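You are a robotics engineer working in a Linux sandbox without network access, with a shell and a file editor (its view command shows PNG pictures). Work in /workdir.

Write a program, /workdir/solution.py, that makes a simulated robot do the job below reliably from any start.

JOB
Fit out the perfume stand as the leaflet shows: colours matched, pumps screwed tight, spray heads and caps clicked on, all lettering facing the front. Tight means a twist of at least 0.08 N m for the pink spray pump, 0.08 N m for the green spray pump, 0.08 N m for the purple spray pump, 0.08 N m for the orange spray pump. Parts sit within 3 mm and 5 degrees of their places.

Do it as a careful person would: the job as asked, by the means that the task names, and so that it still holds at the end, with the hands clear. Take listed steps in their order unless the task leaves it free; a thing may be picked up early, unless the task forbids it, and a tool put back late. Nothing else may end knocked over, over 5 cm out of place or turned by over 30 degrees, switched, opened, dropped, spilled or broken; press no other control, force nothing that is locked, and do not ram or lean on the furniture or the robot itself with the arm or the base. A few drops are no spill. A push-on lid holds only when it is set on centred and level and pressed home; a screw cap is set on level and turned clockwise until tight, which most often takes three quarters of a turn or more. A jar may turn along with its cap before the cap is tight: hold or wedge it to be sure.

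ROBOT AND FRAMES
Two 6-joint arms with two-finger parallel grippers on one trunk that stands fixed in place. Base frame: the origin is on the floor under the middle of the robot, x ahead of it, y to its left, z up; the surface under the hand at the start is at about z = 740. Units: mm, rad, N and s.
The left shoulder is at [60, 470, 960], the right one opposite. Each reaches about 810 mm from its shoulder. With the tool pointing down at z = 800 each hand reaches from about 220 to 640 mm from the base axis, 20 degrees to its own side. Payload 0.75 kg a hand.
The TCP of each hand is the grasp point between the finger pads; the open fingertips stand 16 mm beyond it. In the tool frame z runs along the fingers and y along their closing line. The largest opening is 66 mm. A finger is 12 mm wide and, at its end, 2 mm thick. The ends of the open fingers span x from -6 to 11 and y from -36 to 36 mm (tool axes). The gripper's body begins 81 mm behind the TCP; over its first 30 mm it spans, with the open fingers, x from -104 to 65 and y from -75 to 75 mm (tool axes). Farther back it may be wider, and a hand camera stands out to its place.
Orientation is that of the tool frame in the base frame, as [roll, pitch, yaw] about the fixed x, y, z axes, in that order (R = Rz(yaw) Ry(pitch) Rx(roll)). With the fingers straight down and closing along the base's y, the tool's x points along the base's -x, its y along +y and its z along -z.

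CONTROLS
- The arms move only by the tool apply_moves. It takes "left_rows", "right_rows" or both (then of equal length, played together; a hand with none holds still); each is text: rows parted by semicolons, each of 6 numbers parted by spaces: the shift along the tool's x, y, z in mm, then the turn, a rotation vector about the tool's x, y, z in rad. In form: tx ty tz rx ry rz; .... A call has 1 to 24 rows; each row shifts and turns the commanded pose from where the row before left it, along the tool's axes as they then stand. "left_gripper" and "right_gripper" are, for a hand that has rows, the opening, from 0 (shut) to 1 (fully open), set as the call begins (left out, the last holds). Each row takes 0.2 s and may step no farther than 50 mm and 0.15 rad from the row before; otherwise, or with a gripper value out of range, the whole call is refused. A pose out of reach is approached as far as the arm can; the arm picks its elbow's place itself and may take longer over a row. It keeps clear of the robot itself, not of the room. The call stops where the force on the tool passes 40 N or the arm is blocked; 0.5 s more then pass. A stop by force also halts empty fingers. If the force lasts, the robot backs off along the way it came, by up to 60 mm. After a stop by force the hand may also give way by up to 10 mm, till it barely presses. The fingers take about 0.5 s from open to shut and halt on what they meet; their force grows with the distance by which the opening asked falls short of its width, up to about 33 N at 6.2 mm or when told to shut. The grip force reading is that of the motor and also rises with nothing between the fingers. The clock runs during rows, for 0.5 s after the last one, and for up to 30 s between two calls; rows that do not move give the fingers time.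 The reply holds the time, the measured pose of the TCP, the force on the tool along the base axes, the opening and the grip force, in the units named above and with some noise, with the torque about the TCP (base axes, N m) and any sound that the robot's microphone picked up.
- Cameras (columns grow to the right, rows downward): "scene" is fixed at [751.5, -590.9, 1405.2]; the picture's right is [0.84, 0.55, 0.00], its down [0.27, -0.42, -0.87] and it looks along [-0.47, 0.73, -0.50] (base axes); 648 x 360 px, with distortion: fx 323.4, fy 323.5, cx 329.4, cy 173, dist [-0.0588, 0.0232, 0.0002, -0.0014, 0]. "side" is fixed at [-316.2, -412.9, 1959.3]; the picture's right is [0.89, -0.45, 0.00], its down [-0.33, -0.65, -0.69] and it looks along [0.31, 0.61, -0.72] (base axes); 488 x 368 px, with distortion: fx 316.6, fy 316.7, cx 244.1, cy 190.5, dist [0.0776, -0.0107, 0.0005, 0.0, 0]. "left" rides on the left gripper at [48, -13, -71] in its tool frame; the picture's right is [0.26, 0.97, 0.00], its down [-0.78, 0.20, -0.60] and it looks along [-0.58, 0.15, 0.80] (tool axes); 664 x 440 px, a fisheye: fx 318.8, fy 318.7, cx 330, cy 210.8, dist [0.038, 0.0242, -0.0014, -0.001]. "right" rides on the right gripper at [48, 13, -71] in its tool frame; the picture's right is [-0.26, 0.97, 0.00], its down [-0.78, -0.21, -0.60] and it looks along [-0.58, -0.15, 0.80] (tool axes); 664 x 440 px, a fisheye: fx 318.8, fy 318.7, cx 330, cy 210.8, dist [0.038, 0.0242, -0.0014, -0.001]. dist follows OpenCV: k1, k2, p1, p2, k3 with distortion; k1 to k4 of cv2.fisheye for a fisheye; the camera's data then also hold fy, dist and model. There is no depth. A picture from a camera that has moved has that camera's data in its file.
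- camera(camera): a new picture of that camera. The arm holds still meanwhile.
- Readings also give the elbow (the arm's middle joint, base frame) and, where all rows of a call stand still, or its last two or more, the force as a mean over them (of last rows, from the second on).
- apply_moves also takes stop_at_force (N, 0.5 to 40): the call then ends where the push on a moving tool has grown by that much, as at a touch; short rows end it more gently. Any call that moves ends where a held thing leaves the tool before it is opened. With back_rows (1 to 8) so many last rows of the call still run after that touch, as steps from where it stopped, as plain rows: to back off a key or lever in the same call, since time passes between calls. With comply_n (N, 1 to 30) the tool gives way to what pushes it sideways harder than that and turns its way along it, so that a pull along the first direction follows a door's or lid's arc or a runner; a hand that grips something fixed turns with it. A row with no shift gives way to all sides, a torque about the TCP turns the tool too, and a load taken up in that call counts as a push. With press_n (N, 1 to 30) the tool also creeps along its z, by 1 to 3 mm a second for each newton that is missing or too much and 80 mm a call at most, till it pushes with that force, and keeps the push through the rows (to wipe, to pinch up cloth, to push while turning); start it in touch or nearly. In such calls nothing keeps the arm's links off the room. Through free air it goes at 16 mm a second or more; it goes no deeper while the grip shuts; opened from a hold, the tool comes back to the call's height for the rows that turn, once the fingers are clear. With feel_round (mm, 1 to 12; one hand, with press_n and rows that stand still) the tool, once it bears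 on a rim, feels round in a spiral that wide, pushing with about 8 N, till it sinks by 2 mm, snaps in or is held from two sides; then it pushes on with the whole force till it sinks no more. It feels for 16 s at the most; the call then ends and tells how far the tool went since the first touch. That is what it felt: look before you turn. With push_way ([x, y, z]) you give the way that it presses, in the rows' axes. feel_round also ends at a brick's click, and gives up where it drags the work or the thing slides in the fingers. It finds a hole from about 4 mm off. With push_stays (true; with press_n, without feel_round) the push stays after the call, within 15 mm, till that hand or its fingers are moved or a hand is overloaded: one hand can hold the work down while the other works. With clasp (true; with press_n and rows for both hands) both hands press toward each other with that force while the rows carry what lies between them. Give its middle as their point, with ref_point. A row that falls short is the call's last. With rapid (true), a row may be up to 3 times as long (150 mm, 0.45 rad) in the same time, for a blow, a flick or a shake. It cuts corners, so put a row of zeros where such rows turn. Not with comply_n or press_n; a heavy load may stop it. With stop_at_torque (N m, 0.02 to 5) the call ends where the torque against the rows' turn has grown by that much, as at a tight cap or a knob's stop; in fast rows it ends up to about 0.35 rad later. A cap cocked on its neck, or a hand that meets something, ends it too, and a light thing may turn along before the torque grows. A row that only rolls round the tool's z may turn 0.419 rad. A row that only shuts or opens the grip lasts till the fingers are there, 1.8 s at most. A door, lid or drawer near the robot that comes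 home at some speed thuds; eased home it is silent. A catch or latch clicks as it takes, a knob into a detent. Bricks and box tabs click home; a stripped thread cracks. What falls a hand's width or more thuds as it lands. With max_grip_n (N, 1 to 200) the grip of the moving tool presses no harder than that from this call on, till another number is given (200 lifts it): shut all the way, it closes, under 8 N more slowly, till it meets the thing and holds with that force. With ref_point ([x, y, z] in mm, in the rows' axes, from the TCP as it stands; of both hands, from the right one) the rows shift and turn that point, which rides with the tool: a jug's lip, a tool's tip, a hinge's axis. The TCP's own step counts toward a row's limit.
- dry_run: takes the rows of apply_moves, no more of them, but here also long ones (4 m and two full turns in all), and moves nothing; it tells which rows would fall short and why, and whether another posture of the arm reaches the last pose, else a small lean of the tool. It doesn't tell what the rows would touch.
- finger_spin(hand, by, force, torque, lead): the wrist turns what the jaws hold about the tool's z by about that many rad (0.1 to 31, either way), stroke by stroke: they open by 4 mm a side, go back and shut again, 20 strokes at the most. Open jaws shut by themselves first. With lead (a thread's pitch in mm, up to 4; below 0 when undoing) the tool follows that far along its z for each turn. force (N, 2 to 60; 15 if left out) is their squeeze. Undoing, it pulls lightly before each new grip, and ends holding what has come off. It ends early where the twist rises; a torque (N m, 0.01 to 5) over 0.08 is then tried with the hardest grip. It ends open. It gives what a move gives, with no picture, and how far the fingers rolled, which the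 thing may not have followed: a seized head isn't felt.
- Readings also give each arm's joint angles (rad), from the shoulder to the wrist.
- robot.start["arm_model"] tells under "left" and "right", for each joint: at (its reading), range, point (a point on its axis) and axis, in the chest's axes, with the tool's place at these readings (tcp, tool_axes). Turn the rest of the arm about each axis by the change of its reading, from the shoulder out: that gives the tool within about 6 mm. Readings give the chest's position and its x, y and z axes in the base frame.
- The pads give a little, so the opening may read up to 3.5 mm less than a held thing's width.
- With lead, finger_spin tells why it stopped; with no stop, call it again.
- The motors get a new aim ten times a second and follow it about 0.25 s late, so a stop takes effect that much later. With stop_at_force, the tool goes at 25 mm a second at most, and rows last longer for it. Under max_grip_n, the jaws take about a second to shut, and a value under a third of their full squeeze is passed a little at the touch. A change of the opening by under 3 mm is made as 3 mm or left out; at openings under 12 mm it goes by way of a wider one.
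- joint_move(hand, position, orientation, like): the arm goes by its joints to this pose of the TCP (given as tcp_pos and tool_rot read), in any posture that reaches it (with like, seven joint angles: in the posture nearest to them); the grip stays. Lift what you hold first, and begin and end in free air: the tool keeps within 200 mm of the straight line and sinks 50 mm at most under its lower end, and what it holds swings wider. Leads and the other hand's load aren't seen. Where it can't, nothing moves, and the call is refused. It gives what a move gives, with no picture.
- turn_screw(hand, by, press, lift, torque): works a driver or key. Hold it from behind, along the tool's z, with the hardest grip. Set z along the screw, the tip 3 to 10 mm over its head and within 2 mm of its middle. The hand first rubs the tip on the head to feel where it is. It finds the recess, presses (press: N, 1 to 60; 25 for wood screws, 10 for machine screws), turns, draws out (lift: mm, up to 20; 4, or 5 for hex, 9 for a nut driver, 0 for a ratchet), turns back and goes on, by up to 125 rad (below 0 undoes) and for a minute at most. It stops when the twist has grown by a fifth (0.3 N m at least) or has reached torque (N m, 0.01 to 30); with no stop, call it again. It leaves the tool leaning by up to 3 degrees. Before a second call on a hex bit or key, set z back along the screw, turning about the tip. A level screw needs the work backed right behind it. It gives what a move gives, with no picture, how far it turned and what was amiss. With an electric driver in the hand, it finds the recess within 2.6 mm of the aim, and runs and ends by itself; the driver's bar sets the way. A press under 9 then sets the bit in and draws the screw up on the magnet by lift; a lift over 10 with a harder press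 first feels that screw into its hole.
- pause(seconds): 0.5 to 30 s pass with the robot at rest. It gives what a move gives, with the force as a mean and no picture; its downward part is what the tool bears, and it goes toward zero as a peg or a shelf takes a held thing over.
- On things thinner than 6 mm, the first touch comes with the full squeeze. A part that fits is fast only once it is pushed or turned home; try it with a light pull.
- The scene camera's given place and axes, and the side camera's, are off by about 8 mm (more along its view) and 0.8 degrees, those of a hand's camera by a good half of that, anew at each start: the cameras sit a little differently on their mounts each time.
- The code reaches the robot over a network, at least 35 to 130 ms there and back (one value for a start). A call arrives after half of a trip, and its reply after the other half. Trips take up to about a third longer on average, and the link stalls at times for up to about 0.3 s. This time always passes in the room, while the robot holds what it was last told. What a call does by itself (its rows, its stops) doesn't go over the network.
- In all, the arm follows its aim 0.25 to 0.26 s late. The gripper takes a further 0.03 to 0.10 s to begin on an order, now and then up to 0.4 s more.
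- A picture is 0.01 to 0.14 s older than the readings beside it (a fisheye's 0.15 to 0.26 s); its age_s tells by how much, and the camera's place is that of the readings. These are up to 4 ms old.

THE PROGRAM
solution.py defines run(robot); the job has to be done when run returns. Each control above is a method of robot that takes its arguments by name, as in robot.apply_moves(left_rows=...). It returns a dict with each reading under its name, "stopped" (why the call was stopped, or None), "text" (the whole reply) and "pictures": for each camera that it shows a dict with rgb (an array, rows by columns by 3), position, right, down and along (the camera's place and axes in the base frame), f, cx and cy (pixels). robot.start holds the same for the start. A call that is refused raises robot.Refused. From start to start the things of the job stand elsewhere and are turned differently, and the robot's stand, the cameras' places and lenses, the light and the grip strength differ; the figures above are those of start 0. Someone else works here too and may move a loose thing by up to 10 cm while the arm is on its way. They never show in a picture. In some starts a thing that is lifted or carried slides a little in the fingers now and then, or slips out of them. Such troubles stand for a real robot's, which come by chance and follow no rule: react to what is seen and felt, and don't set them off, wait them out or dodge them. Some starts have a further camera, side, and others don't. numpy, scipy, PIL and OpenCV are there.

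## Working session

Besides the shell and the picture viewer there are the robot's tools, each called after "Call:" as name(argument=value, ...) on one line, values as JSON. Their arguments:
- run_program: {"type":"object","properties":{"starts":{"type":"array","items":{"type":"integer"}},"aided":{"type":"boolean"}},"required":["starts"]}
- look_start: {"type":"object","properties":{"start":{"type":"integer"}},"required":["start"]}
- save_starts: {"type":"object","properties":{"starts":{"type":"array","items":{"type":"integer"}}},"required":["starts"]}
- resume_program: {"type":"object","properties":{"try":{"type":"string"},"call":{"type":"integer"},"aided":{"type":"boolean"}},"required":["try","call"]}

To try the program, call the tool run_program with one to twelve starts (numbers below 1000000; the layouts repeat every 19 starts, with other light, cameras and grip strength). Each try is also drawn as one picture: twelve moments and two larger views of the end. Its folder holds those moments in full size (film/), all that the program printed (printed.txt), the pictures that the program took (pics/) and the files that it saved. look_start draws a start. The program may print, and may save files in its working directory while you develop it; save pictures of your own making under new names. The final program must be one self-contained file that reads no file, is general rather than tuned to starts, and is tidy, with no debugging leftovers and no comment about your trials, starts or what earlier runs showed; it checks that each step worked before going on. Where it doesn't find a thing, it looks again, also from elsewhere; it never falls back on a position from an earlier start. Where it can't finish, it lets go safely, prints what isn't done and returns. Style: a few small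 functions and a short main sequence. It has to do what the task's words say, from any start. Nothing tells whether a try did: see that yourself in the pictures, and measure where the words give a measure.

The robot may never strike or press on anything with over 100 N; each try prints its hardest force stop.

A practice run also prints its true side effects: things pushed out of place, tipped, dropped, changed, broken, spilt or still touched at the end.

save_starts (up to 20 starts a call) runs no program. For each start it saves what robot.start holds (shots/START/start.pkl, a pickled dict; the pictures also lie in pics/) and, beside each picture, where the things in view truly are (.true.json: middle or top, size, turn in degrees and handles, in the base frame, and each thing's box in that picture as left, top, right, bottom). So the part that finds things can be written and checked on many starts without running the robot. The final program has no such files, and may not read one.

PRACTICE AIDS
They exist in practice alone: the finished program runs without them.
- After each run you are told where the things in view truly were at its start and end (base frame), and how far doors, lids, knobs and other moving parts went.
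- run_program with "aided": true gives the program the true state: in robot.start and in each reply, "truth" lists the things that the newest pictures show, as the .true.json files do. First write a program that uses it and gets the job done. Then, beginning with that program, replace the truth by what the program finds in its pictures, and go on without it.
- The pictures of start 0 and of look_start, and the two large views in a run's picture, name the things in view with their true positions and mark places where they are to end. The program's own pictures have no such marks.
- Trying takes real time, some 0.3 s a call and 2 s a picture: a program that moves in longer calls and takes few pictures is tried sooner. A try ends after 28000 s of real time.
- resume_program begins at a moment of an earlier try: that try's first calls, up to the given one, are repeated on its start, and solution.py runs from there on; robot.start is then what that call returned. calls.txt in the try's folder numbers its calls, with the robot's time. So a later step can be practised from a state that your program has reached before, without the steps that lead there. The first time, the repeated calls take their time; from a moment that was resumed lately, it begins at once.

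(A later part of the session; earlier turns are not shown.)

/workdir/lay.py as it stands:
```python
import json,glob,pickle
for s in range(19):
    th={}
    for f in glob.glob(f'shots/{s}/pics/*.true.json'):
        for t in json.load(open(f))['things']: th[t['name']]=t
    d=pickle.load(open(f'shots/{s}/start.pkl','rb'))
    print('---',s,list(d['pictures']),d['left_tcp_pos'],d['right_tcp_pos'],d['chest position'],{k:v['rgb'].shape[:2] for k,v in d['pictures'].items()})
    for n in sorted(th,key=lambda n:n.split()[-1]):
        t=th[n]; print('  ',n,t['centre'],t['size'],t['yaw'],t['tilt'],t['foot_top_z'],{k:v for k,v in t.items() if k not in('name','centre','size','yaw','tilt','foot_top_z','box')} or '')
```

View /workdir/v/h0.png

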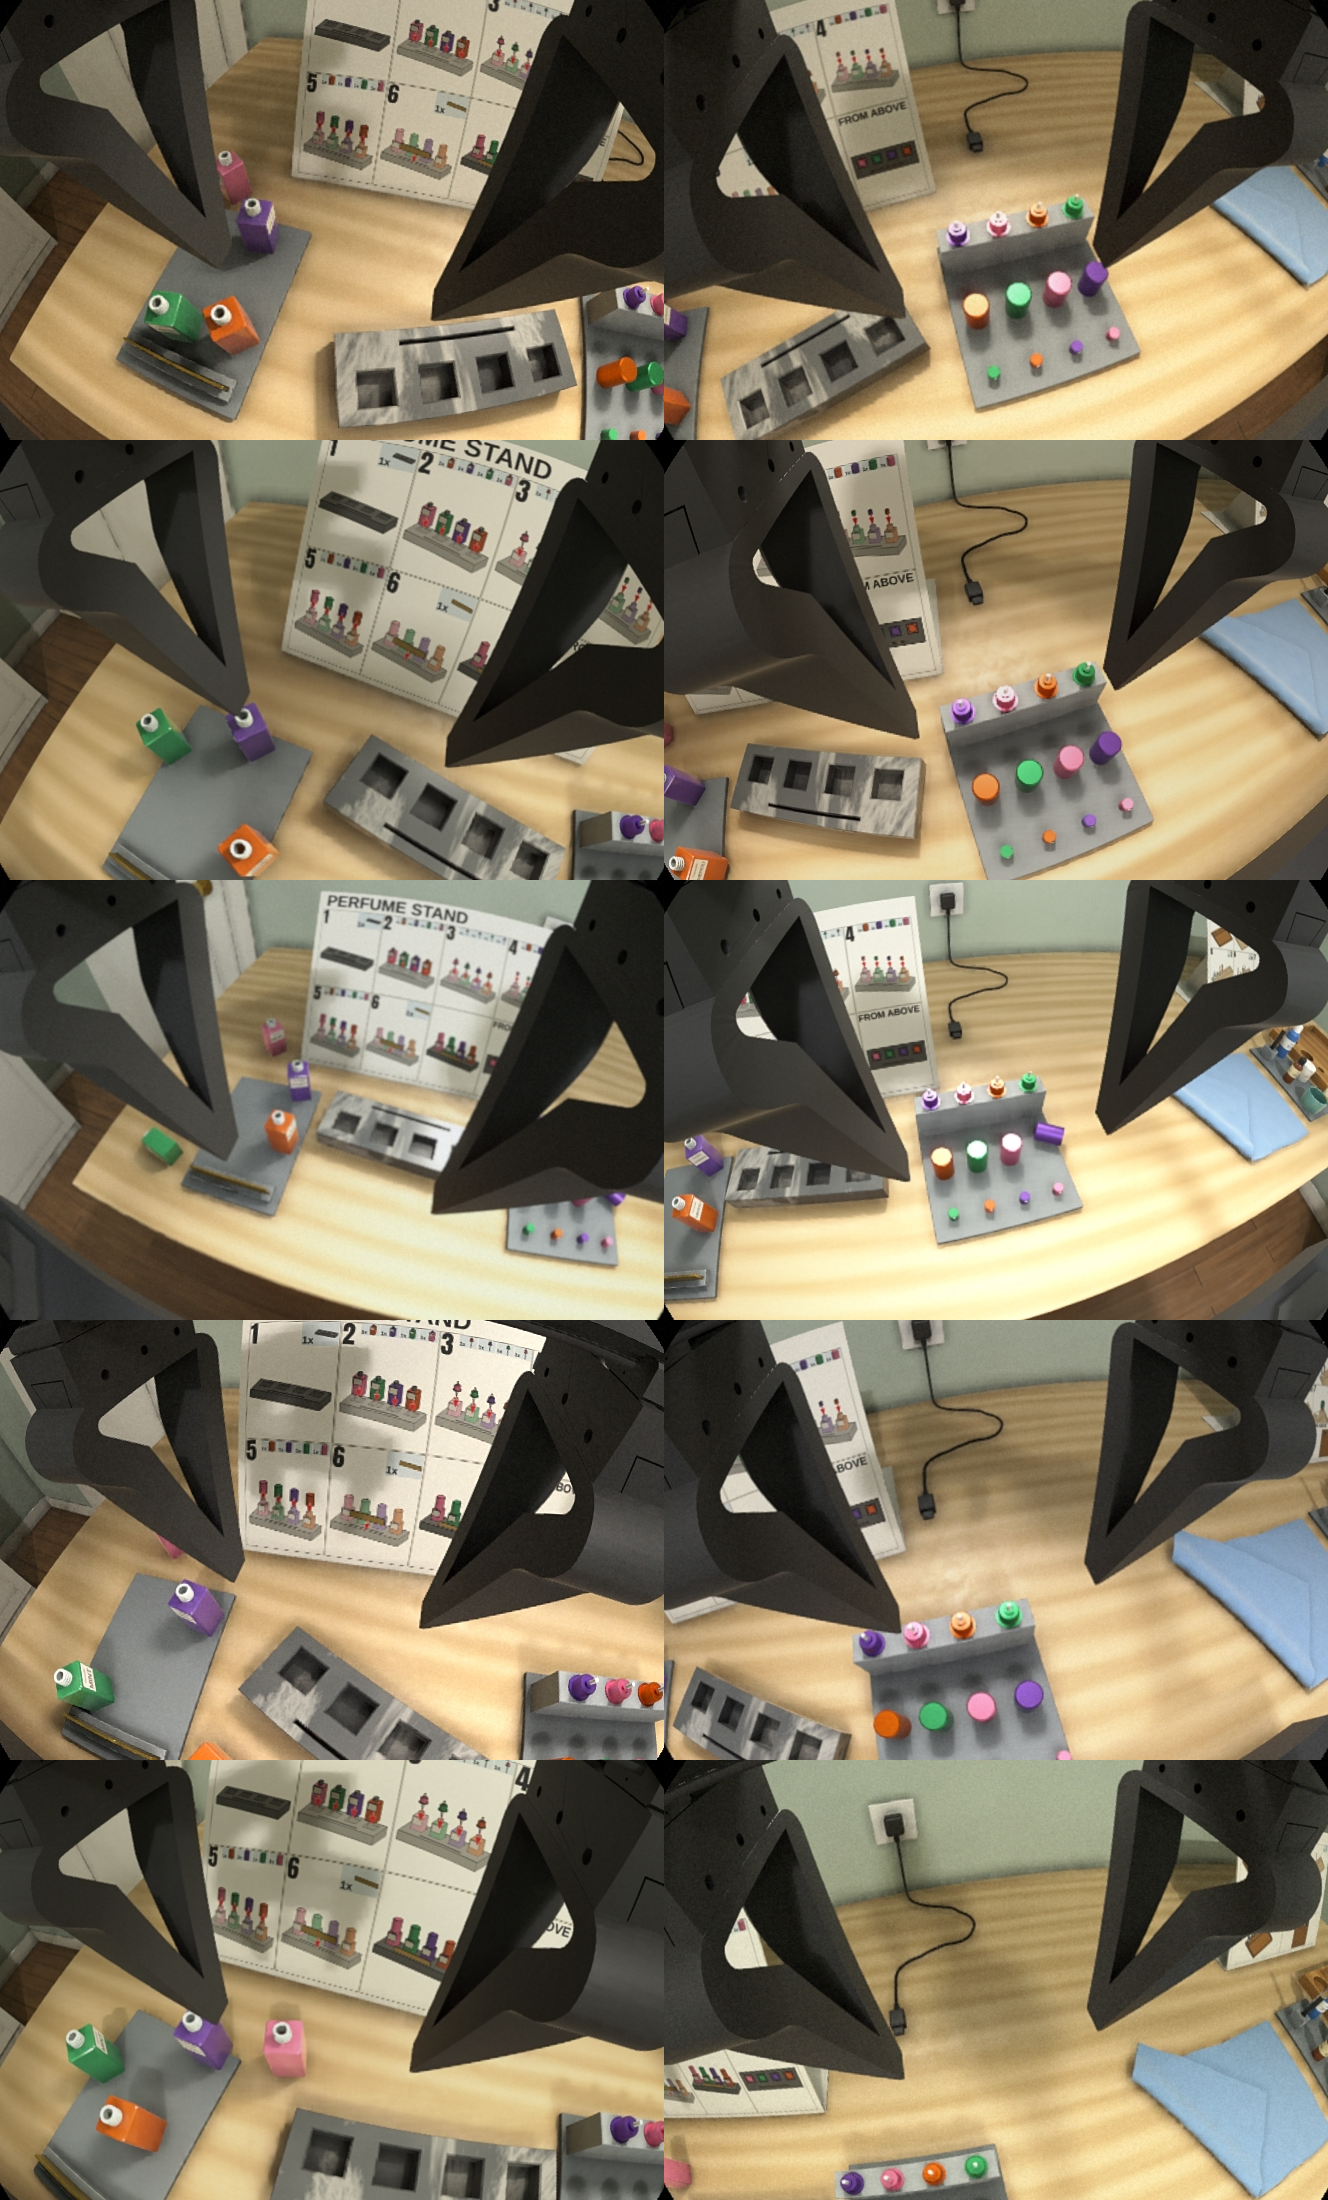

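View /workdir/v/h1.png

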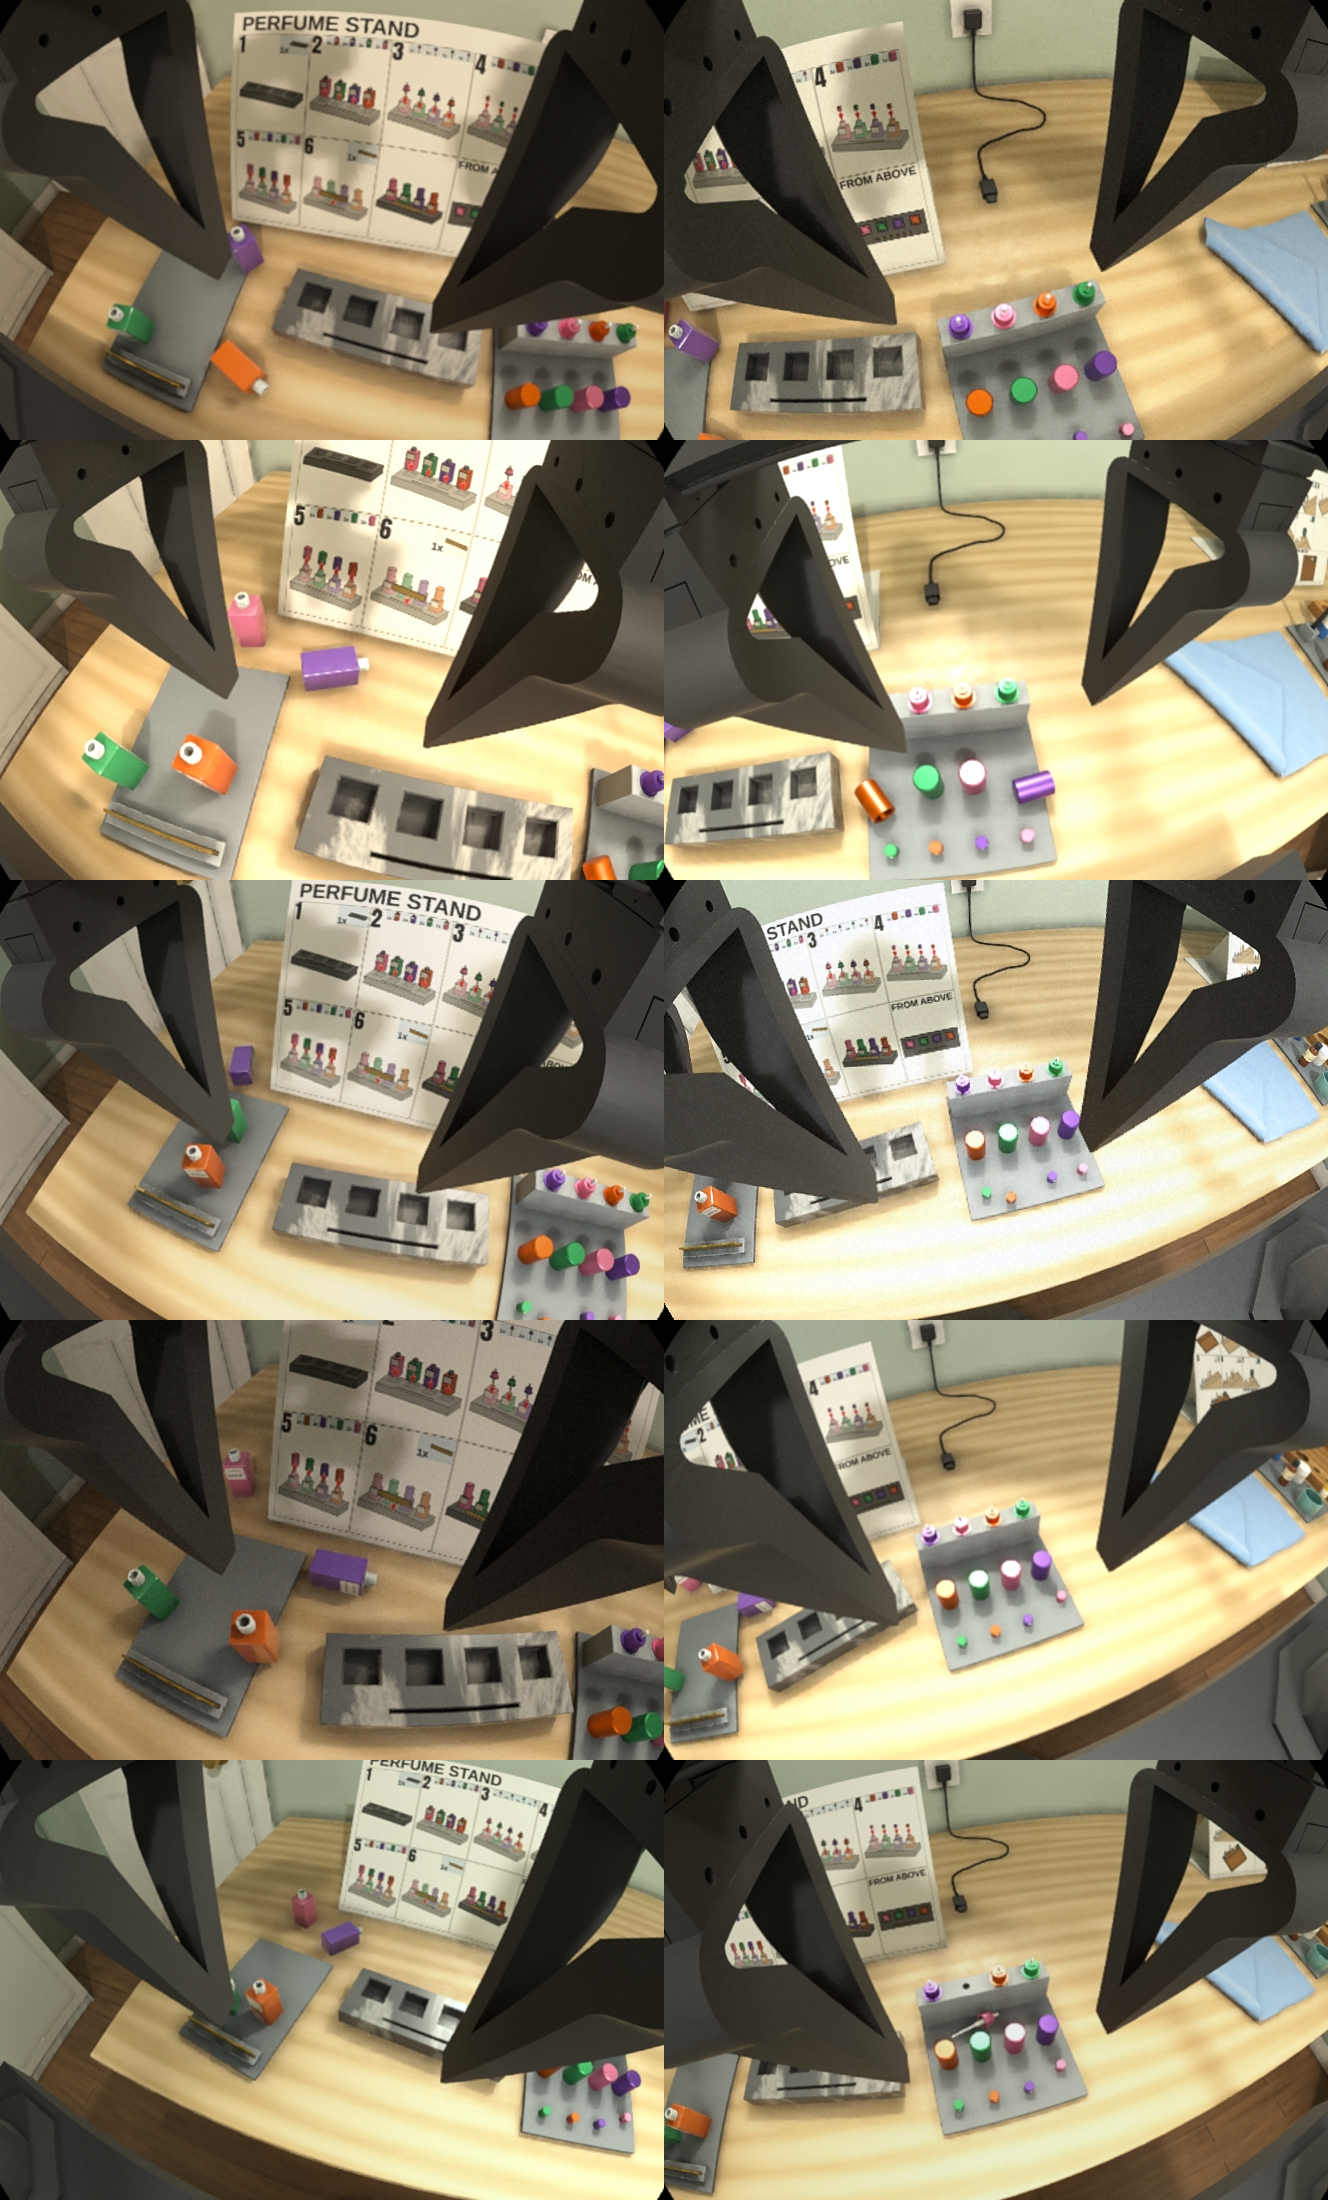

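```bash
cd /workdir; python3 -c "
import cv2,numpy as np,pickle
from scipy.spatial.transform import Rotation as R
ss=range(10,19)
ims=[np.hstack([cv2.rotate(cv2.imread(f'shots/{s}/pics/000_{c}.png'),cv2.ROTATE_180) for c in ('left','right')]) for s in ss]+[np.zeros((440,1328,3),np.uint8)]
im=np.hstack([np.vstack(ims[:5]),np.vstack(ims[5:])])
cv2.imwrite('v/h2.png',cv2.resize(im,None,fx=.7,fy=.7,interpolation=cv2.INTER_AREA))
np.set_printoptions(precision=2,suppress=True,linewidth=200)
for s in range(19):
  d=pickle.load(open(f'shots/{s}/start.pkl','rb'))
  for h in ('left','right'):
    Rm=R.from_euler('xyz',d[h+'_tool_rot']).as_matrix(); p=d['pictures'][h]
    print(s,h,Rm.T@(p['position']-d[h+'_tcp_pos']),Rm.T@p['right'],Rm.T@p['along'],p['f'],p['cx'],p['cy'],p['dist'],p['age_s'], d['arm_model'][h]['point'][1])
"
```

```text
0 left [ 48.74 -13.66 -71.66] [ 0.25  0.97 -0.  ] [-0.58  0.15  0.8 ] 318.8 330.0 210.8 [ 0.04  0.02 -0.   -0.  ] 0.199 [60.0, 470.0, 0.0]
0 right [ 46.82  12.28 -71.04] [-0.26  0.97 -0.  ] [-0.58 -0.15  0.8 ] 318.8 330.0 210.8 [ 0.04  0.02 -0.   -0.  ] 0.214 [60.0, -470.0, 0.0]
1 left [ 46.79 -12.36 -71.14] [0.26 0.97 0.  ] [-0.58  0.15  0.8 ] 318.8 330.0 210.8 [ 0.04  0.02 -0.   -0.  ] 0.181 [60.0, 470.0, 0.0]
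1 right [ 48.92  13.42 -71.11] [-0.26  0.97 -0.  ] [-0.58 -0.15  0.8 ] 318.8 330.0 210.8 [ 0.04  0.02 -0.   -0.  ] 0.244 [60.0, -470.0, 0.0]
2 left [ 48.82 -12.8  -71.16] [ 0.26  0.97 -0.  ] [-0.58  0.15  0.8 ] 318.8 330.0 210.8 [ 0.04  0.02 -0.   -0.  ] 0.177 [60.0, 470.0, 0.0]
2 right [ 47.45  11.89 -71.09] [-0.26  0.97 -0.  ] [-0.58 -0.15  0.8 ] 318.8 330.0 210.8 [ 0.04  0.02 -0.   -0.  ] 0.246 [60.0, -470.0, 0.0]
3 left [ 44.16 -11.21 -66.95] [0.26 0.97 0.  ] [-0.58  0.15  0.8 ] 318.8 330.0 210.8 [ 0.04  0.02 -0.   -0.  ] 0.209 [60.0, 470.0, 0.0]
3 right [ 48.98  13.01 -70.85] [-0.26  0.97  0.  ] [-0.58 -0.15  0.8 ] 318.8 330.0 210.8 [ 0.04  0.02 -0.   -0.  ] 0.2 [60.0, -470.0, 0.0]
4 left [ 46.68 -12.98 -71.14] [ 0.26  0.97 -0.  ] [-0.58  0.15  0.8 ] 318.8 330.0 210.8 [ 0.04  0.02 -0.   -0.  ] 0.163 [60.0, 470.0, 0.0]
4 right [ 48.32  13.92 -70.96] [-0.26  0.97  0.  ] [-0.58 -0.15  0.8 ] 318.8 330.0 210.8 [ 0.04  0.02 -0.   -0.  ] 0.21 [60.0, -470.0, 0.0]
5 left [ 49.13 -13.75 -71.22] [ 0.26  0.97 -0.  ] [-0.58  0.15  0.8 ] 318.8 330.0 210.8 [ 0.04  0.02 -0.   -0.  ] 0.226 [60.0, 470.0, 0.0]
5 right [ 46.98  12.36 -70.98] [-0.25  0.97 -0.  ] [-0.58 -0.15  0.8 ] 318.8 330.0 210.8 [ 0.04  0.02 -0.   -0.  ] 0.209 [60.0, -470.0, 0.0]
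6 left [ 48.91 -11.78 -71.11] [ 0.25  0.97 -0.  ] [-0.58  0.15  0.8 ] 318.8 330.0 210.8 [ 0.04  0.02 -0.   -0.  ] 0.193 [60.0, 470.0, 0.0]
6 right [ 47.7   11.49 -70.3 ] [-0.26  0.97 -0.  ] [-0.58 -0.15  0.8 ] 318.8 330.0 210.8 [ 0.04  0.02 -0.   -0.  ] 0.228 [60.0, -470.0, 0.0]
7 left [ 47.18 -11.85 -71.31] [ 0.26  0.97 -0.  ] [-0.58  0.15  0.8 ] 318.8 330.0 210.8 [ 0.04  0.02 -0.   -0.  ] 0.201 [60.0, 470.0, 0.0]
7 right [ 48.86  12.93 -70.75] [-0.26  0.97 -0.  ] [-0.58 -0.15  0.8 ] 318.8 330.0 210.8 [ 0.04  0.02 -0.   -0.  ] 0.199 [60.0, -470.0, 0.0]
8 left [ 49.18 -13.14 -71.46] [ 0.25  0.97 -0.  ] [-0.58  0.15  0.8 ] 318.8 330.0 210.8 [ 0.04  0.02 -0.   -0.  ] 0.189 [60.0, 470.0, 0.0]
8 right [ 46.83  12.12 -70.8 ] [-0.26  0.97 -0.  ] [-0.58 -0.15  0.8 ] 318.8 330.0 210.8 [ 0.04  0.02 -0.   -0.  ] 0.226 [60.0, -470.0, 0.0]
9 left [ 47.04 -12.62 -71.5 ] [0.26 0.97 0.  ] [-0.58  0.15  0.8 ] 318.8 330.0 210.8 [ 0.04  0.02 -0.   -0.  ] 0.189 [60.0, 470.0, 0.0]
9 right [ 48.27  13.53 -70.81] [-0.26  0.97 -0.  ] [-0.58 -0.15  0.8 ] 318.8 330.0 210.8 [ 0.04  0.02 -0.   -0.  ] 0.228 [60.0, -470.0, 0.0]
10 left [ 46.76 -12.61 -71.29] [0.25 0.97 0.  ] [-0.58  0.15  0.8 ] 318.8 330.0 210.8 [ 0.04  0.02 -0.   -0.  ] 0.21 [60.0, 470.0, 0.0]
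10 right [ 48.82  13.81 -70.76] [-0.26  0.97  0.  ] [-0.58 -0.15  0.8 ] 318.8 330.0 210.8 [ 0.04  0.02 -0.   -0.  ] 0.244 [60.0, -470.0, 0.0]
11 left [ 48.51 -11.48 -71.36] [0.26 0.97 0.  ] [-0.58  0.15  0.8 ] 318.8 330.0 210.8 [ 0.04  0.02 -0.   -0.  ] 0.192 [60.0, 470.0, 0.0]
11 right [ 48.65  11.67 -70.89] [-0.26  0.97  0.  ] [-0.58 -0.15  0.8 ] 318.8 330.0 210.8 [ 0.04  0.02 -0.   -0.  ] 0.234 [60.0, -470.0, 0.0]
12 left [ 47.41 -13.37 -71.34] [0.25 0.97 0.  ] [-0.58  0.15  0.8 ] 318.8 330.0 210.8 [ 0.04  0.02 -0.   -0.  ] 0.215 [60.0, 470.0, 0.0]
12 right [ 47.72  13.83 -70.91] [-0.26  0.97 -0.  ] [-0.58 -0.15  0.8 ] 318.8 330.0 210.8 [ 0.04  0.02 -0.   -0.  ] 0.23 [60.0, -470.0, 0.0]
13 left [ 46.91 -12.55 -71.22] [0.26 0.97 0.  ] [-0.58  0.15  0.8 ] 318.8 330.0 210.8 [ 0.04  0.02 -0.   -0.  ] 0.252 [60.0, 470.0, 0.0]
13 right [ 48.95  14.07 -70.91] [-0.26  0.97  0.  ] [-0.58 -0.15  0.8 ] 318.8 330.0 210.8 [ 0.04  0.02 -0.   -0.  ] 0.212 [60.0, -470.0, 0.0]
14 left [ 46.52 -13.02 -71.13] [ 0.26  0.97 -0.  ] [-0.58  0.15  0.8 ] 318.8 330.0 210.8 [ 0.04  0.02 -0.   -0.  ] 0.208 [60.0, 470.0, 0.0]
14 right [ 47.89  13.84 -70.73] [-0.26  0.97 -0.  ] [-0.58 -0.15  0.8 ] 318.8 330.0 210.8 [ 0.04  0.02 -0.   -0.  ] 0.193 [60.0, -470.0, 0.0]
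15 left [ 48.25 -11.57 -71.23] [ 0.26  0.97 -0.  ] [-0.58  0.15  0.8 ] 318.8 330.0 210.8 [ 0.04  0.02 -0.   -0.  ] 0.222 [60.0, 470.0, 0.0]
15 right [ 48.79  12.16 -70.97] [-0.26  0.97 -0.  ] [-0.58 -0.15  0.8 ] 318.8 330.0 210.8 [ 0.04  0.02 -0.   -0.  ] 0.224 [60.0, -470.0, 0.0]
16 left [ 48.72 -11.57 -71.05] [0.26 0.97 0.  ] [-0.58  0.15  0.8 ] 318.8 330.0 210.8 [ 0.04  0.02 -0.   -0.  ] 0.197 [60.0, 470.0, 0.0]
16 right [ 48.83  11.86 -70.64] [-0.26  0.97  0.  ] [-0.58 -0.15  0.8 ] 318.8 330.0 210.8 [ 0.04  0.02 -0.   -0.  ] 0.202 [60.0, -470.0, 0.0]
17 left [ 48.87 -11.39 -71.6 ] [0.25 0.97 0.  ] [-0.58  0.15  0.8 ] 318.8 330.0 210.8 [ 0.04  0.02 -0.   -0.  ] 0.206 [60.0, 470.0, 0.0]
17 right [ 48.83  11.58 -70.79] [-0.26  0.97  0.  ] [-0.58 -0.16  0.8 ] 318.8 330.0 210.8 [ 0.04  0.02 -0.   -0.  ] 0.201 [60.0, -470.0, 0.0]
18 left [ 47.03 -13.07 -71.15] [0.26 0.97 0.  ] [-0.58  0.15  0.8 ] 318.8 330.0 210.8 [ 0.04  0.02 -0.   -0.  ] 0.205 [60.0, 470.0, 0.0]
18 right [ 48.19  13.77 -70.81] [-0.26  0.97  0.  ] [-0.58 -0.15  0.8 ] 318.8 330.0 210.8 [ 0.04  0.02 -0.   -0.  ] 0.19 [60.0, -470.0, 0.0]
```

View /workdir/v/h2.png

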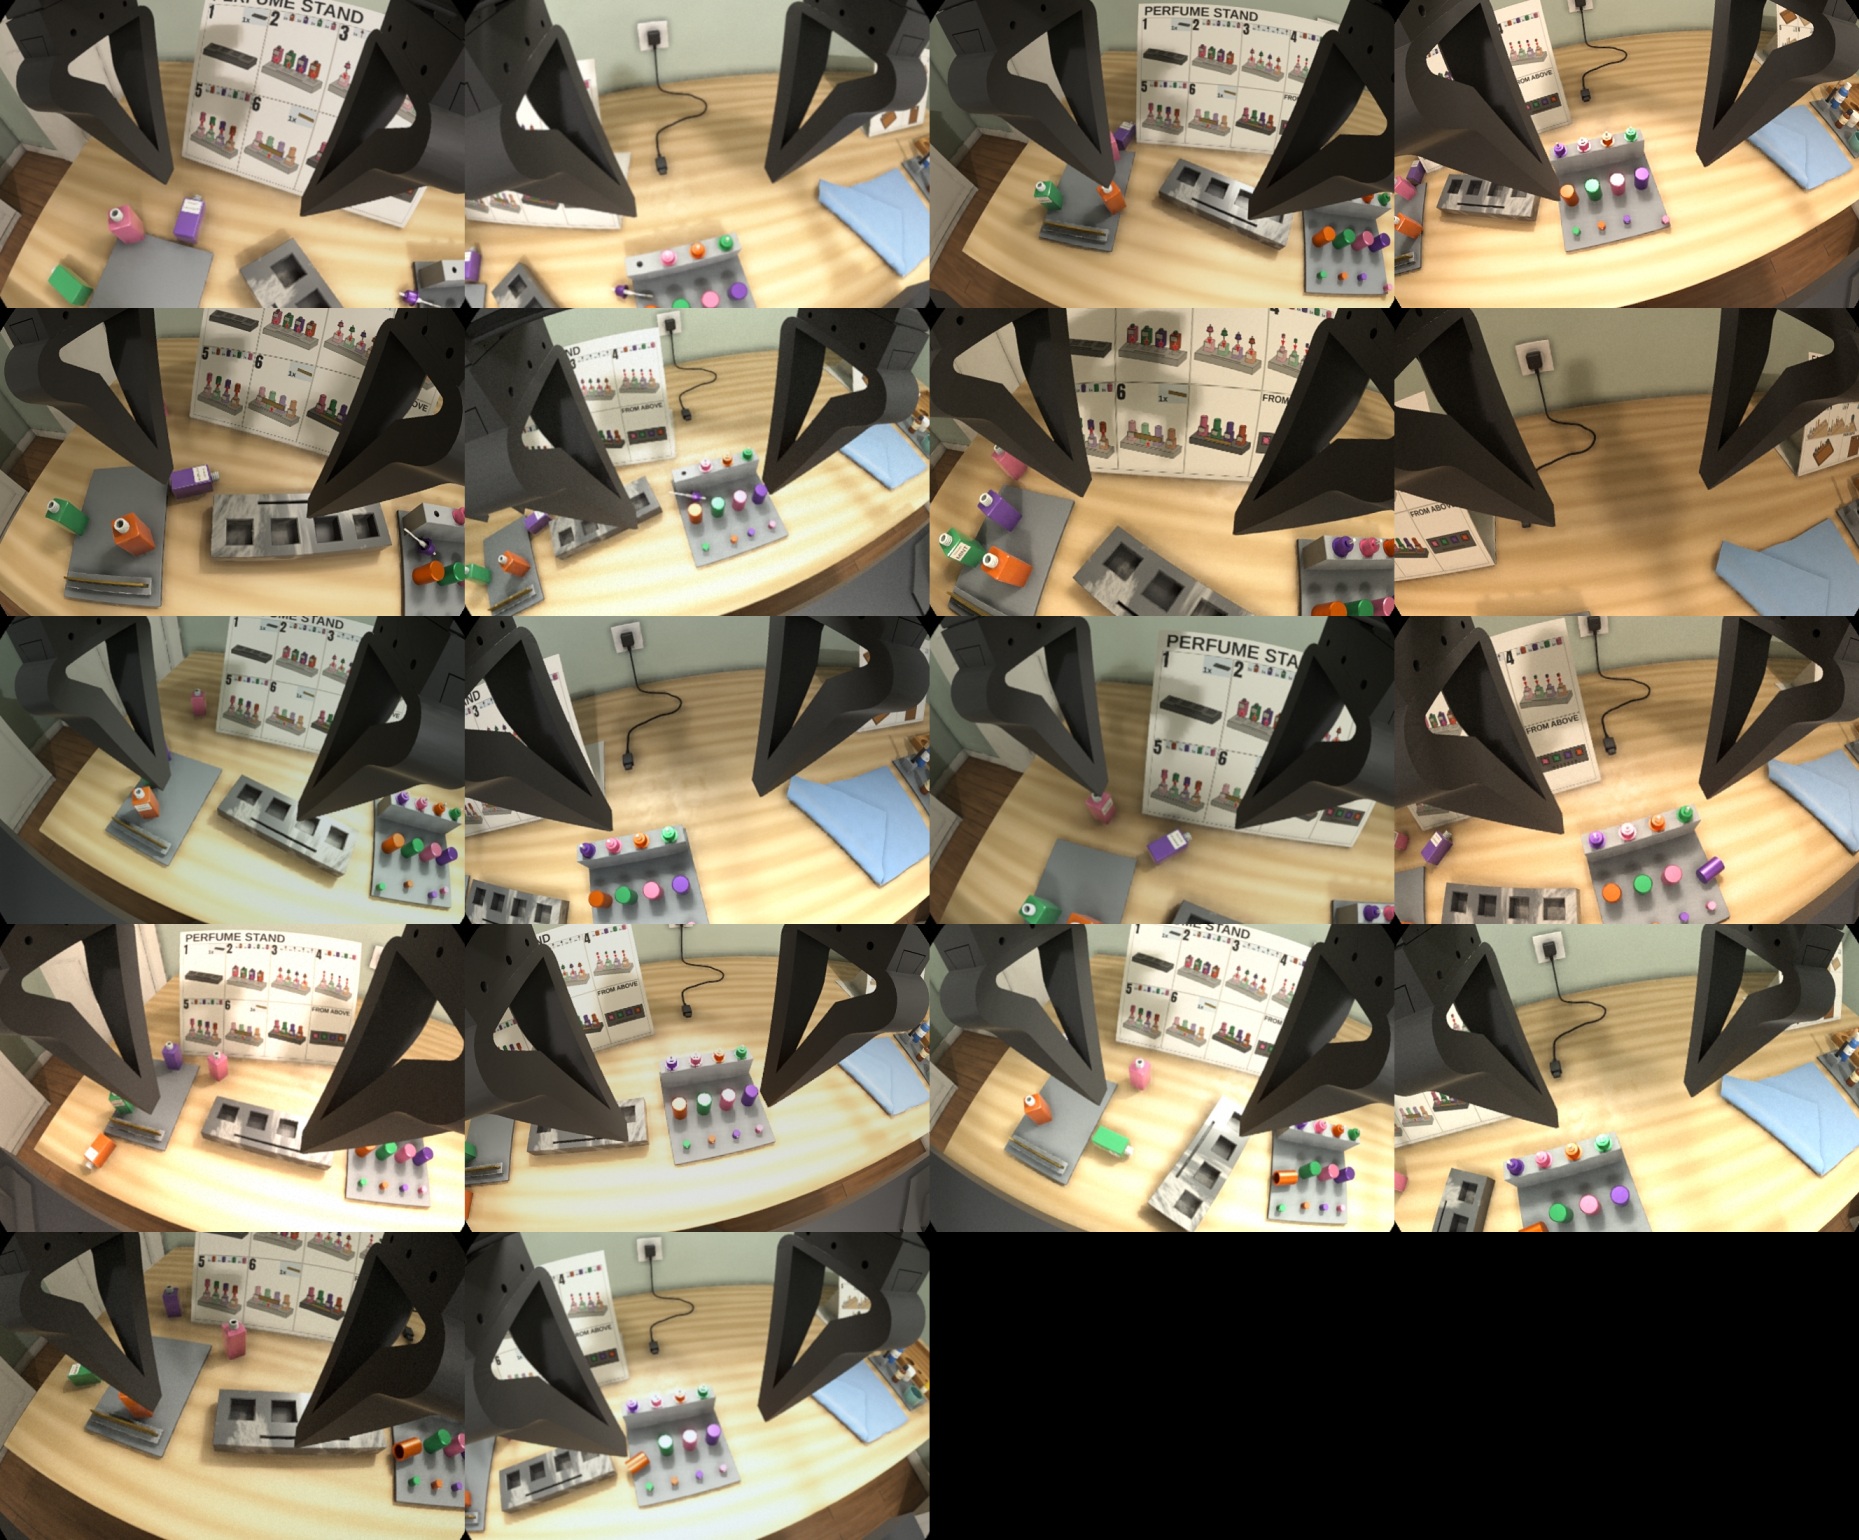

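```bash
cd /workdir
cat > solution.py <<'E'
import numpy as np, pickle, time
from scipy.spatial.transform import Rotation as R
np.set_printoptions(precision=2, suppress=True, linewidth=200)
LOG=[]
def pose(r,h):
    return np.array(r[h+'_tcp_pos']), R.from_euler('xyz', r[h+'_tool_rot']).as_matrix()
def run(robot):
    r=robot.start
    print([a for a in dir(robot) if not a.startswith('_')])
    cmd={h:pose(r,h) for h in ('left','right')}
    def go(h,p,Rm,**kw):
        p0,R0=cmd[h]; rv=R.from_matrix(R0.T@Rm).as_rotvec(); d=np.array(p)-p0
        n=int(max(1,np.ceil(np.linalg.norm(d)/30),np.ceil(np.linalg.norm(rv)/.12)))
        rows=[];Rc=R0
        for i in range(n):
            rows.append(' '.join('%.4f'%v for v in [*(Rc.T@d/n),*(rv/n)])); Rc=Rc@R.from_rotvec(rv/n).as_matrix()
        for i in range(0,n,24):
            t=time.time()
            r=robot.apply_moves(**{h+'_rows':';'.join(rows[i:i+24])},**kw)
        cmd[h]=(np.array(p,float),Rm)
        pm,Rr=pose(r,h)
        print(h,'%.1fs'%(time.time()-t),r['time'],np.array(p),'err',pm-p,np.degrees(R.from_matrix(Rr@Rm.T).as_rotvec()),r[h+'_contact_force'],r['stopped'],list(r['pictures']))
        return r
    def pic(h):
        t=time.time(); r=robot.camera(camera=h); r['pictures']={k:dict(v) for k,v in r['pictures'].items()}; LOG.append((h,dict(r))); print('pic',len(LOG)-1,'%.1fs'%(time.time()-t),pose(r,h)[0]); return r
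    def down(yaw=0,pitch=0):
        return R.from_euler('z',yaw,degrees=True).as_matrix()@R.from_euler('y',-pitch,degrees=True).as_matrix()@np.diag([-1.,1,-1])
    r=go('left',[360,210,950],down()); print(r['text']); print(r.keys())
    for k in range(3): go('left',[360,210,950],down())
    for k in range(6): go('left',[360+k+1,210,950],down())
    for k in range(6): go('left',[366-k-1,210,950],down())
    r=pic('left'); print(r['text'])
    go('right',[340,-250,1000],down())
    go('left',[420,150,900],down()); pic('left')
    go('left',[400,100,860],down()); pic('left')
    go('left',[390,120,820],down()); pic('left')
    go('left',[400,250,960],down(0,50)); pic('left')
    go('left',[450,120,940],down(0,50)); pic('left')
    go('left',[400,340,900],down()); pic('left')
    go('left',[375,310,865],down()); pic('left')
    go('left',[300,358,870],down(0,20)); pic('left')
    go('left',[400,300,950],down()); pic('left')
    for o in (.75,.5,.25,0):
        go('left',[400,300,950],down(),left_gripper=o); go('left',[400,300,950],down()); pic('left')
    go('right',[420,-160,900],down()); pic('right')
    go('right',[480,-160,865],down()); pic('right')
    go('right',[400,-160,830],down()); pic('right')
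    go('right',[345,-160,800],down()); pic('right')
    go('right',[320,-160,800],down(0,25)); pic('right')
    go('right',[385,-160,830],down(0,25)); pic('right')
    go('right',[455,-160,865],down(0,25)); pic('right')
    for o in (.75,.5,.25,0):
        go('right',[400,-160,950],down(),right_gripper=o); go('right',[400,-160,950],down()); pic('right')
    pickle.dump(LOG,open('log.pkl','wb'))
E
```

```text
(no output)
```

Call:
run_program(starts=[0], aided=true)

```text
start 0: the program crashed; ended at 13 s after 17 calls; force stops 0; side effects: none; picture: runs/002_start0/film.png
truly, at the start (base frame, mm): tester stand middle [395.0, 93.0, 755.0], turned 110.0 degrees; pink perfume bottle middle [543.0, 400.0, 775.0], turned -121.0 degrees; green perfume bottle middle [356.0, 369.0, 783.0], turned -77.0 degrees; purple perfume bottle middle [480.0, 330.0, 783.0], turned 9.0 degrees; orange perfume bottle middle [368.0, 310.0, 783.0], turned -134.0 degrees; name plate middle [315.0, 358.0, 760.0], turned -91.0 degrees; pink spray pump middle [490.0, -138.0, 791.0], turned -90.0 degrees; pink spray head middle [350.0, -228.0, 755.0], turned -90.0 degrees; pink perfume cap middle [415.0, -183.0, 767.0], turned -90.0 degrees; green spray pump middle [490.0, -228.0, 791.0], turned -90.0 degrees; green spray head middle [350.0, -93.0, 755.0], turned -90.0 degrees; green perfume cap middle [415.0, -138.0, 767.0], turned -90.0 degrees; purple spray pump middle [490.0, -93.0, 791.0], turned -90.0 degrees; purple spray head middle [350.0, -182.0, 755.0], turned -90.0 degrees; purple perfume cap middle [415.0, -228.0, 767.0], turned -90.0 degrees; orange spray pump middle [490.0, -183.0, 791.0], turned -90.0 degrees
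truly, at the end (base frame, mm): tester stand middle [395.0, 93.0, 755.0], turned 110.0 degrees; pink perfume bottle middle [543.0, 400.0, 775.0], turned -121.0 degrees; green perfume bottle middle [356.0, 369.0, 783.0], turned -77.0 degrees; purple perfume bottle middle [480.0, 330.0, 783.0], turned 9.0 degrees; orange perfume bottle middle [368.0, 310.0, 783.0], turned -134.0 degrees; name plate middle [315.0, 358.0, 760.0], turned -91.0 degrees; pink spray pump middle [490.0, -138.0, 791.0], turned -90.0 degrees; pink spray head middle [350.0, -228.0, 755.0], turned -90.0 degrees; pink perfume cap middle [415.0, -183.0, 767.0], turned -90.0 degrees; green spray pump middle [490.0, -228.0, 791.0], turned -90.0 degrees; green spray head middle [350.0, -93.0, 755.0], turned -90.0 degrees; green perfume cap middle [415.0, -138.0, 767.0], turned -90.0 degrees; purple spray pump middle [490.0, -93.0, 791.0], turned -90.0 degrees; purple spray head middle [350.0, -182.0, 755.0], turned -90.0 degrees; purple perfume cap middle [415.0, -228.0, 767.0], turned -90.0 degrees; orange spray pump middle [490.0, -183.0, 791.0], turned -90.0 degrees
ht_gripper_force', 'right_joint angles', 'right_elbow', "left joints allow a turn about the tool's z of", 'chest position', 'chest axes', 'truth', 'pictures'])
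left 1.0s 1.8 [360 210 950] err [ 1.9 -0.2  8.1] [-0.26 -0.4  -0.09] [1.4, -0.1, 5.7] None []
left 1.0s 2.6 [360 210 950] err [ 1.8 -0.2  7.9] [-0.26 -0.4  -0.09] [1.6, -0.7, 4.8] None []
left 0.8s 3.3 [360 210 950] err [ 1.7 -0.1  7.7] [-0.21 -0.4  -0.09] [1.4, -0.6, 4.0] None []
left 0.8s 4.1 [361 210 950] err [ 0.7 -0.2  7.7] [-0.26 -0.4  -0.09] [1.9, -1.3, 4.9] None []
left 0.7s 4.9 [362 210 950] err [-0.2 -0.4  6.2] [-0.09 -0.29 -0.09] [-2.4, 2.0, 3.3] None []
left 0.7s 5.7 [363 210 950] err [-1.1 -0.4  4.7] [-0.02 -0.11 -0.09] [-4.4, 3.9, 1.0] None []
left 1.6s 6.4 [364 210 950] err [-2.1 -0.4  3. ] [ 0.09 -0.   -0.09] [-6.9, 5.9, -0.6] None []
left 0.9s 7.2 [365 210 950] err [-2.6 -0.1  3. ] [0.09 0.   0.02] [-8.3, 7.0, -2.4] None []
left 0.8s 8.0 [366 210 950] err [-2.5 -0.3  2.9] [0.09 0.   0.02] [-8.4, 8.0, -2.4] None []
left 0.8s 8.8 [365 210 950] err [-1.3 -0.4  3. ] [0.09 0.   0.02] [-6.8, 4.2, -2.5] None []
left 0.7s 9.6 [364 210 950] err [-0.2 -0.5  3. ] [0.09 0.   0.02] [-4.5, 3.5, -0.3] None []
left 0.9s 10.4 [363 210 950] err [ 0.8 -0.5  3. ] [0.09 0.   0.02] [0.1, -0.8, 2.6] None []
left 0.9s 11.2 [362 210 950] err [ 1.4 -0.6  2.6] [0.09 0.   0.02] [5.4, -4.2, 3.8] None []
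left 1.6s 11.9 [361 210 950] err [ 2.2 -0.9  1.9] [ 0.21  0.11 -0.09] [5.1, -3.7, 3.7] None []
left 0.9s 12.7 [360 210 950] err [ 2.1 -0.3  0.7] [ 0.32  0.17 -0.09] [5.6, -4.9, 3.6] None []
Traceback (most recent call last):
  File "solution.py", line 32, in run
    r=pic('left'); print(r['text'])
  File "solution.py", line 25, in pic
    t=time.time(); r=robot.camera(camera=h); r['pictures']={k:dict(v) for k,v in r['pictures'].items()}; LOG.append((h,dict(r))); print('pic',len(LOG)-1,'%.1fs'%(time.time()-t),pose(r,h)[0]); return r
                                                                                                                                                                                 ~~~~^^^^^
  File "solution.py", line 6, in pose
    return np.array(r[h+'_tcp_pos']), R.from_euler('xyz', r[h+'_tool_rot']).as_matrix()
                    ~^^^^^^^^^^^^^^
KeyError: 'left_tcp_pos'
```

```bash
cd /workdir; ls -R runs/002_start0 | head -30; head -c 2500 runs/002_start0/printed.txt; head -5 runs/002_start0/calls.txt
```

```text
runs/002_start0:
calls.txt
film
film.png
pics
printed.txt
solution.py

runs/002_start0/film:
00_0s.png
01_0s.png
02_6s.png
03_6s.png
04_6s.png
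05_6s.png
06_11s.png
07_11s.png
08_11s.png
09_11s.png
10_13s.png
11_13s.png

runs/002_start0/pics:
000_left.json
000_left.png
000_right.json
000_right.png
000_scene.json
000_scene.png
000_side.json
['Refused', 'start']
left 1.2s 1.0 [360 210 950] err [ 2.2 -0.4  9.4] [-0.26 -0.52 -0.09] [2.1, -0.3, 5.2] None []
time: 1.0
left_tcp_pos: [362.2, 209.6, 959.4]
left_tool_rot: [-3.137, 0.009, 3.14]
left_contact_force: [2.1, -0.3, 5.2]
left_wrist_torque: [0.16, 0.27, -0.02]
left_opening: 66.1
left_gripper_force: 0.0
left_joint angles: [0.71, 0.171, 0.0, 1.691, 0.0, 1.269, 0.709]
left_elbow: [143.0, 398.1, 1244.9]
right_tcp_pos: [341.3, -94.3, 1008.9]
right_tool_rot: [-3.133, -0.007, -3.14]
right_contact_force: [4.9, 6.0, 4.2]
right_wrist_torque: [-0.17, 0.17, 0.04]
right_opening: 66.1
right_gripper_force: 0.0
right_joint angles: [0.929, 0.4, 0.0, 1.185, 0.0, 1.567, 0.925]
right_elbow: [163.0, -333.0, 1212.9]
left joints allow a turn about the tool's z of: [3.665, -2.269]
chest position: [-0.1, -0.3, 960.1]
chest axes: [[1.0, 0.0, 0.0], [0.0, 1.0, 0.0], [0.0, 0.0, 1.0]]
dict_keys(['stopped', 'text', 'time', 'left_tcp_pos', 'left_tool_rot', 'left_contact_force', 'left_wrist_torque', 'left_opening', 'left_gripper_force', 'left_joint angles', 'left_elbow', 'right_tcp_pos', 'right_tool_rot', 'right_contact_force', 'right_wrist_torque', 'right_opening', 'right_gripper_force', 'right_joint angles', 'right_elbow', "left joints allow a turn about the tool's z of", 'chest position', 'chest axes', 'truth', 'pictures'])
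left 1.0s 1.8 [360 210 950] err [ 1.9 -0.2  8.1] [-0.26 -0.4  -0.09] [1.4, -0.1, 5.7] None []
left 1.0s 2.6 [360 210 950] err [ 1.8 -0.2  7.9] [-0.26 -0.4  -0.09] [1.6, -0.7, 4.8] None []
left 0.8s 3.3 [360 210 950] err [ 1.7 -0.1  7.7] [-0.21 -0.4  -0.09] [1.4, -0.6, 4.0] None []
left 0.8s 4.1 [361 210 950] err [ 0.7 -0.2  7.7] [-0.26 -0.4  -0.09] [1.9, -1.3, 4.9] None []
left 0.7s 4.9 [362 210 950] err [-0.2 -0.4  6.2] [-0.09 -0.29 -0.09] [-2.4, 2.0, 3.3] None []
left 0.7s 5.7 [363 210 950] err [-1.1 -0.4  4.7] [-0.02 -0.11 -0.09] [-4.4, 3.9, 1.0] None []
left 1.6s 6.4 [364 210 950] err [-2.1 -0.4  3. ] [ 0.09 -0.   -0.09] [-6.9, 5.9, -0.6] None []
left 0.9s 7.2 [365 210 950] err [-2.6 -0.1  3. ] [0.09 0.   0.02] [-8.3, 7.0, -2.4] None []
left 0.8s 8.0 [366 210 950] err [-2.5 -0.3  2.9] [0.09 0.   0.02] [-8.4, 8.0, -2.4] None []
left 0.8s 8.8 [365 210 950] err [-1.3 -0.4  3. ] [0.09 0.   0.02] [-6.8, 4.2, -2.5] None []
left 0.7s 9.6 [364 210 950] err [-0.2 -0.5  3. ] [0.09 0.   0.02] [-4.5, 3.5, -0.3] None []
left 0.9s 10.4 [363 210 950] err [ 0.8 -0.5  3. ] [0.09 0.   0.02] [0.1, -0.8, 2.6] None []
left 0.9s 11.2 [362 210 950] err [ 1.4 -0.6  2.6] [01 1.0 s apply_moves
2 1.8 s apply_moves
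3 2.6 s apply_moves
4 3.3 s apply_moves
5 4.1 s apply_moves
```

```bash
cd /workdir; python3 - <<'E'
s=open('solution.py').read()
s=s.replace("LOG.append((h,dict(r))); print('pic',len(LOG)-1,'%.1fs'%(time.time()-t),pose(r,h)[0]); return r","LOG.append((h,dict(r),LAST[0])); print('pic',len(LOG)-1,'%.1fs'%(time.time()-t),list(r)); return r")
s=s.replace("LOG=[]","LOG=[];LAST=[0]").replace("        cmd[h]=(np.array(p,float),Rm)","        cmd[h]=(np.array(p,float),Rm);LAST[0]=dict(r)")
s=s.replace("""; print(r['text']); print(r.keys())
    for k in range(3): go('left',[360,210,950],down())
    for k in range(6): go('left',[360+k+1,210,950],down())
    for k in range(6): go('left',[366-k-1,210,950],down())""","")
open('solution.py','w').write(s)
E
```

```text
(no output)
```

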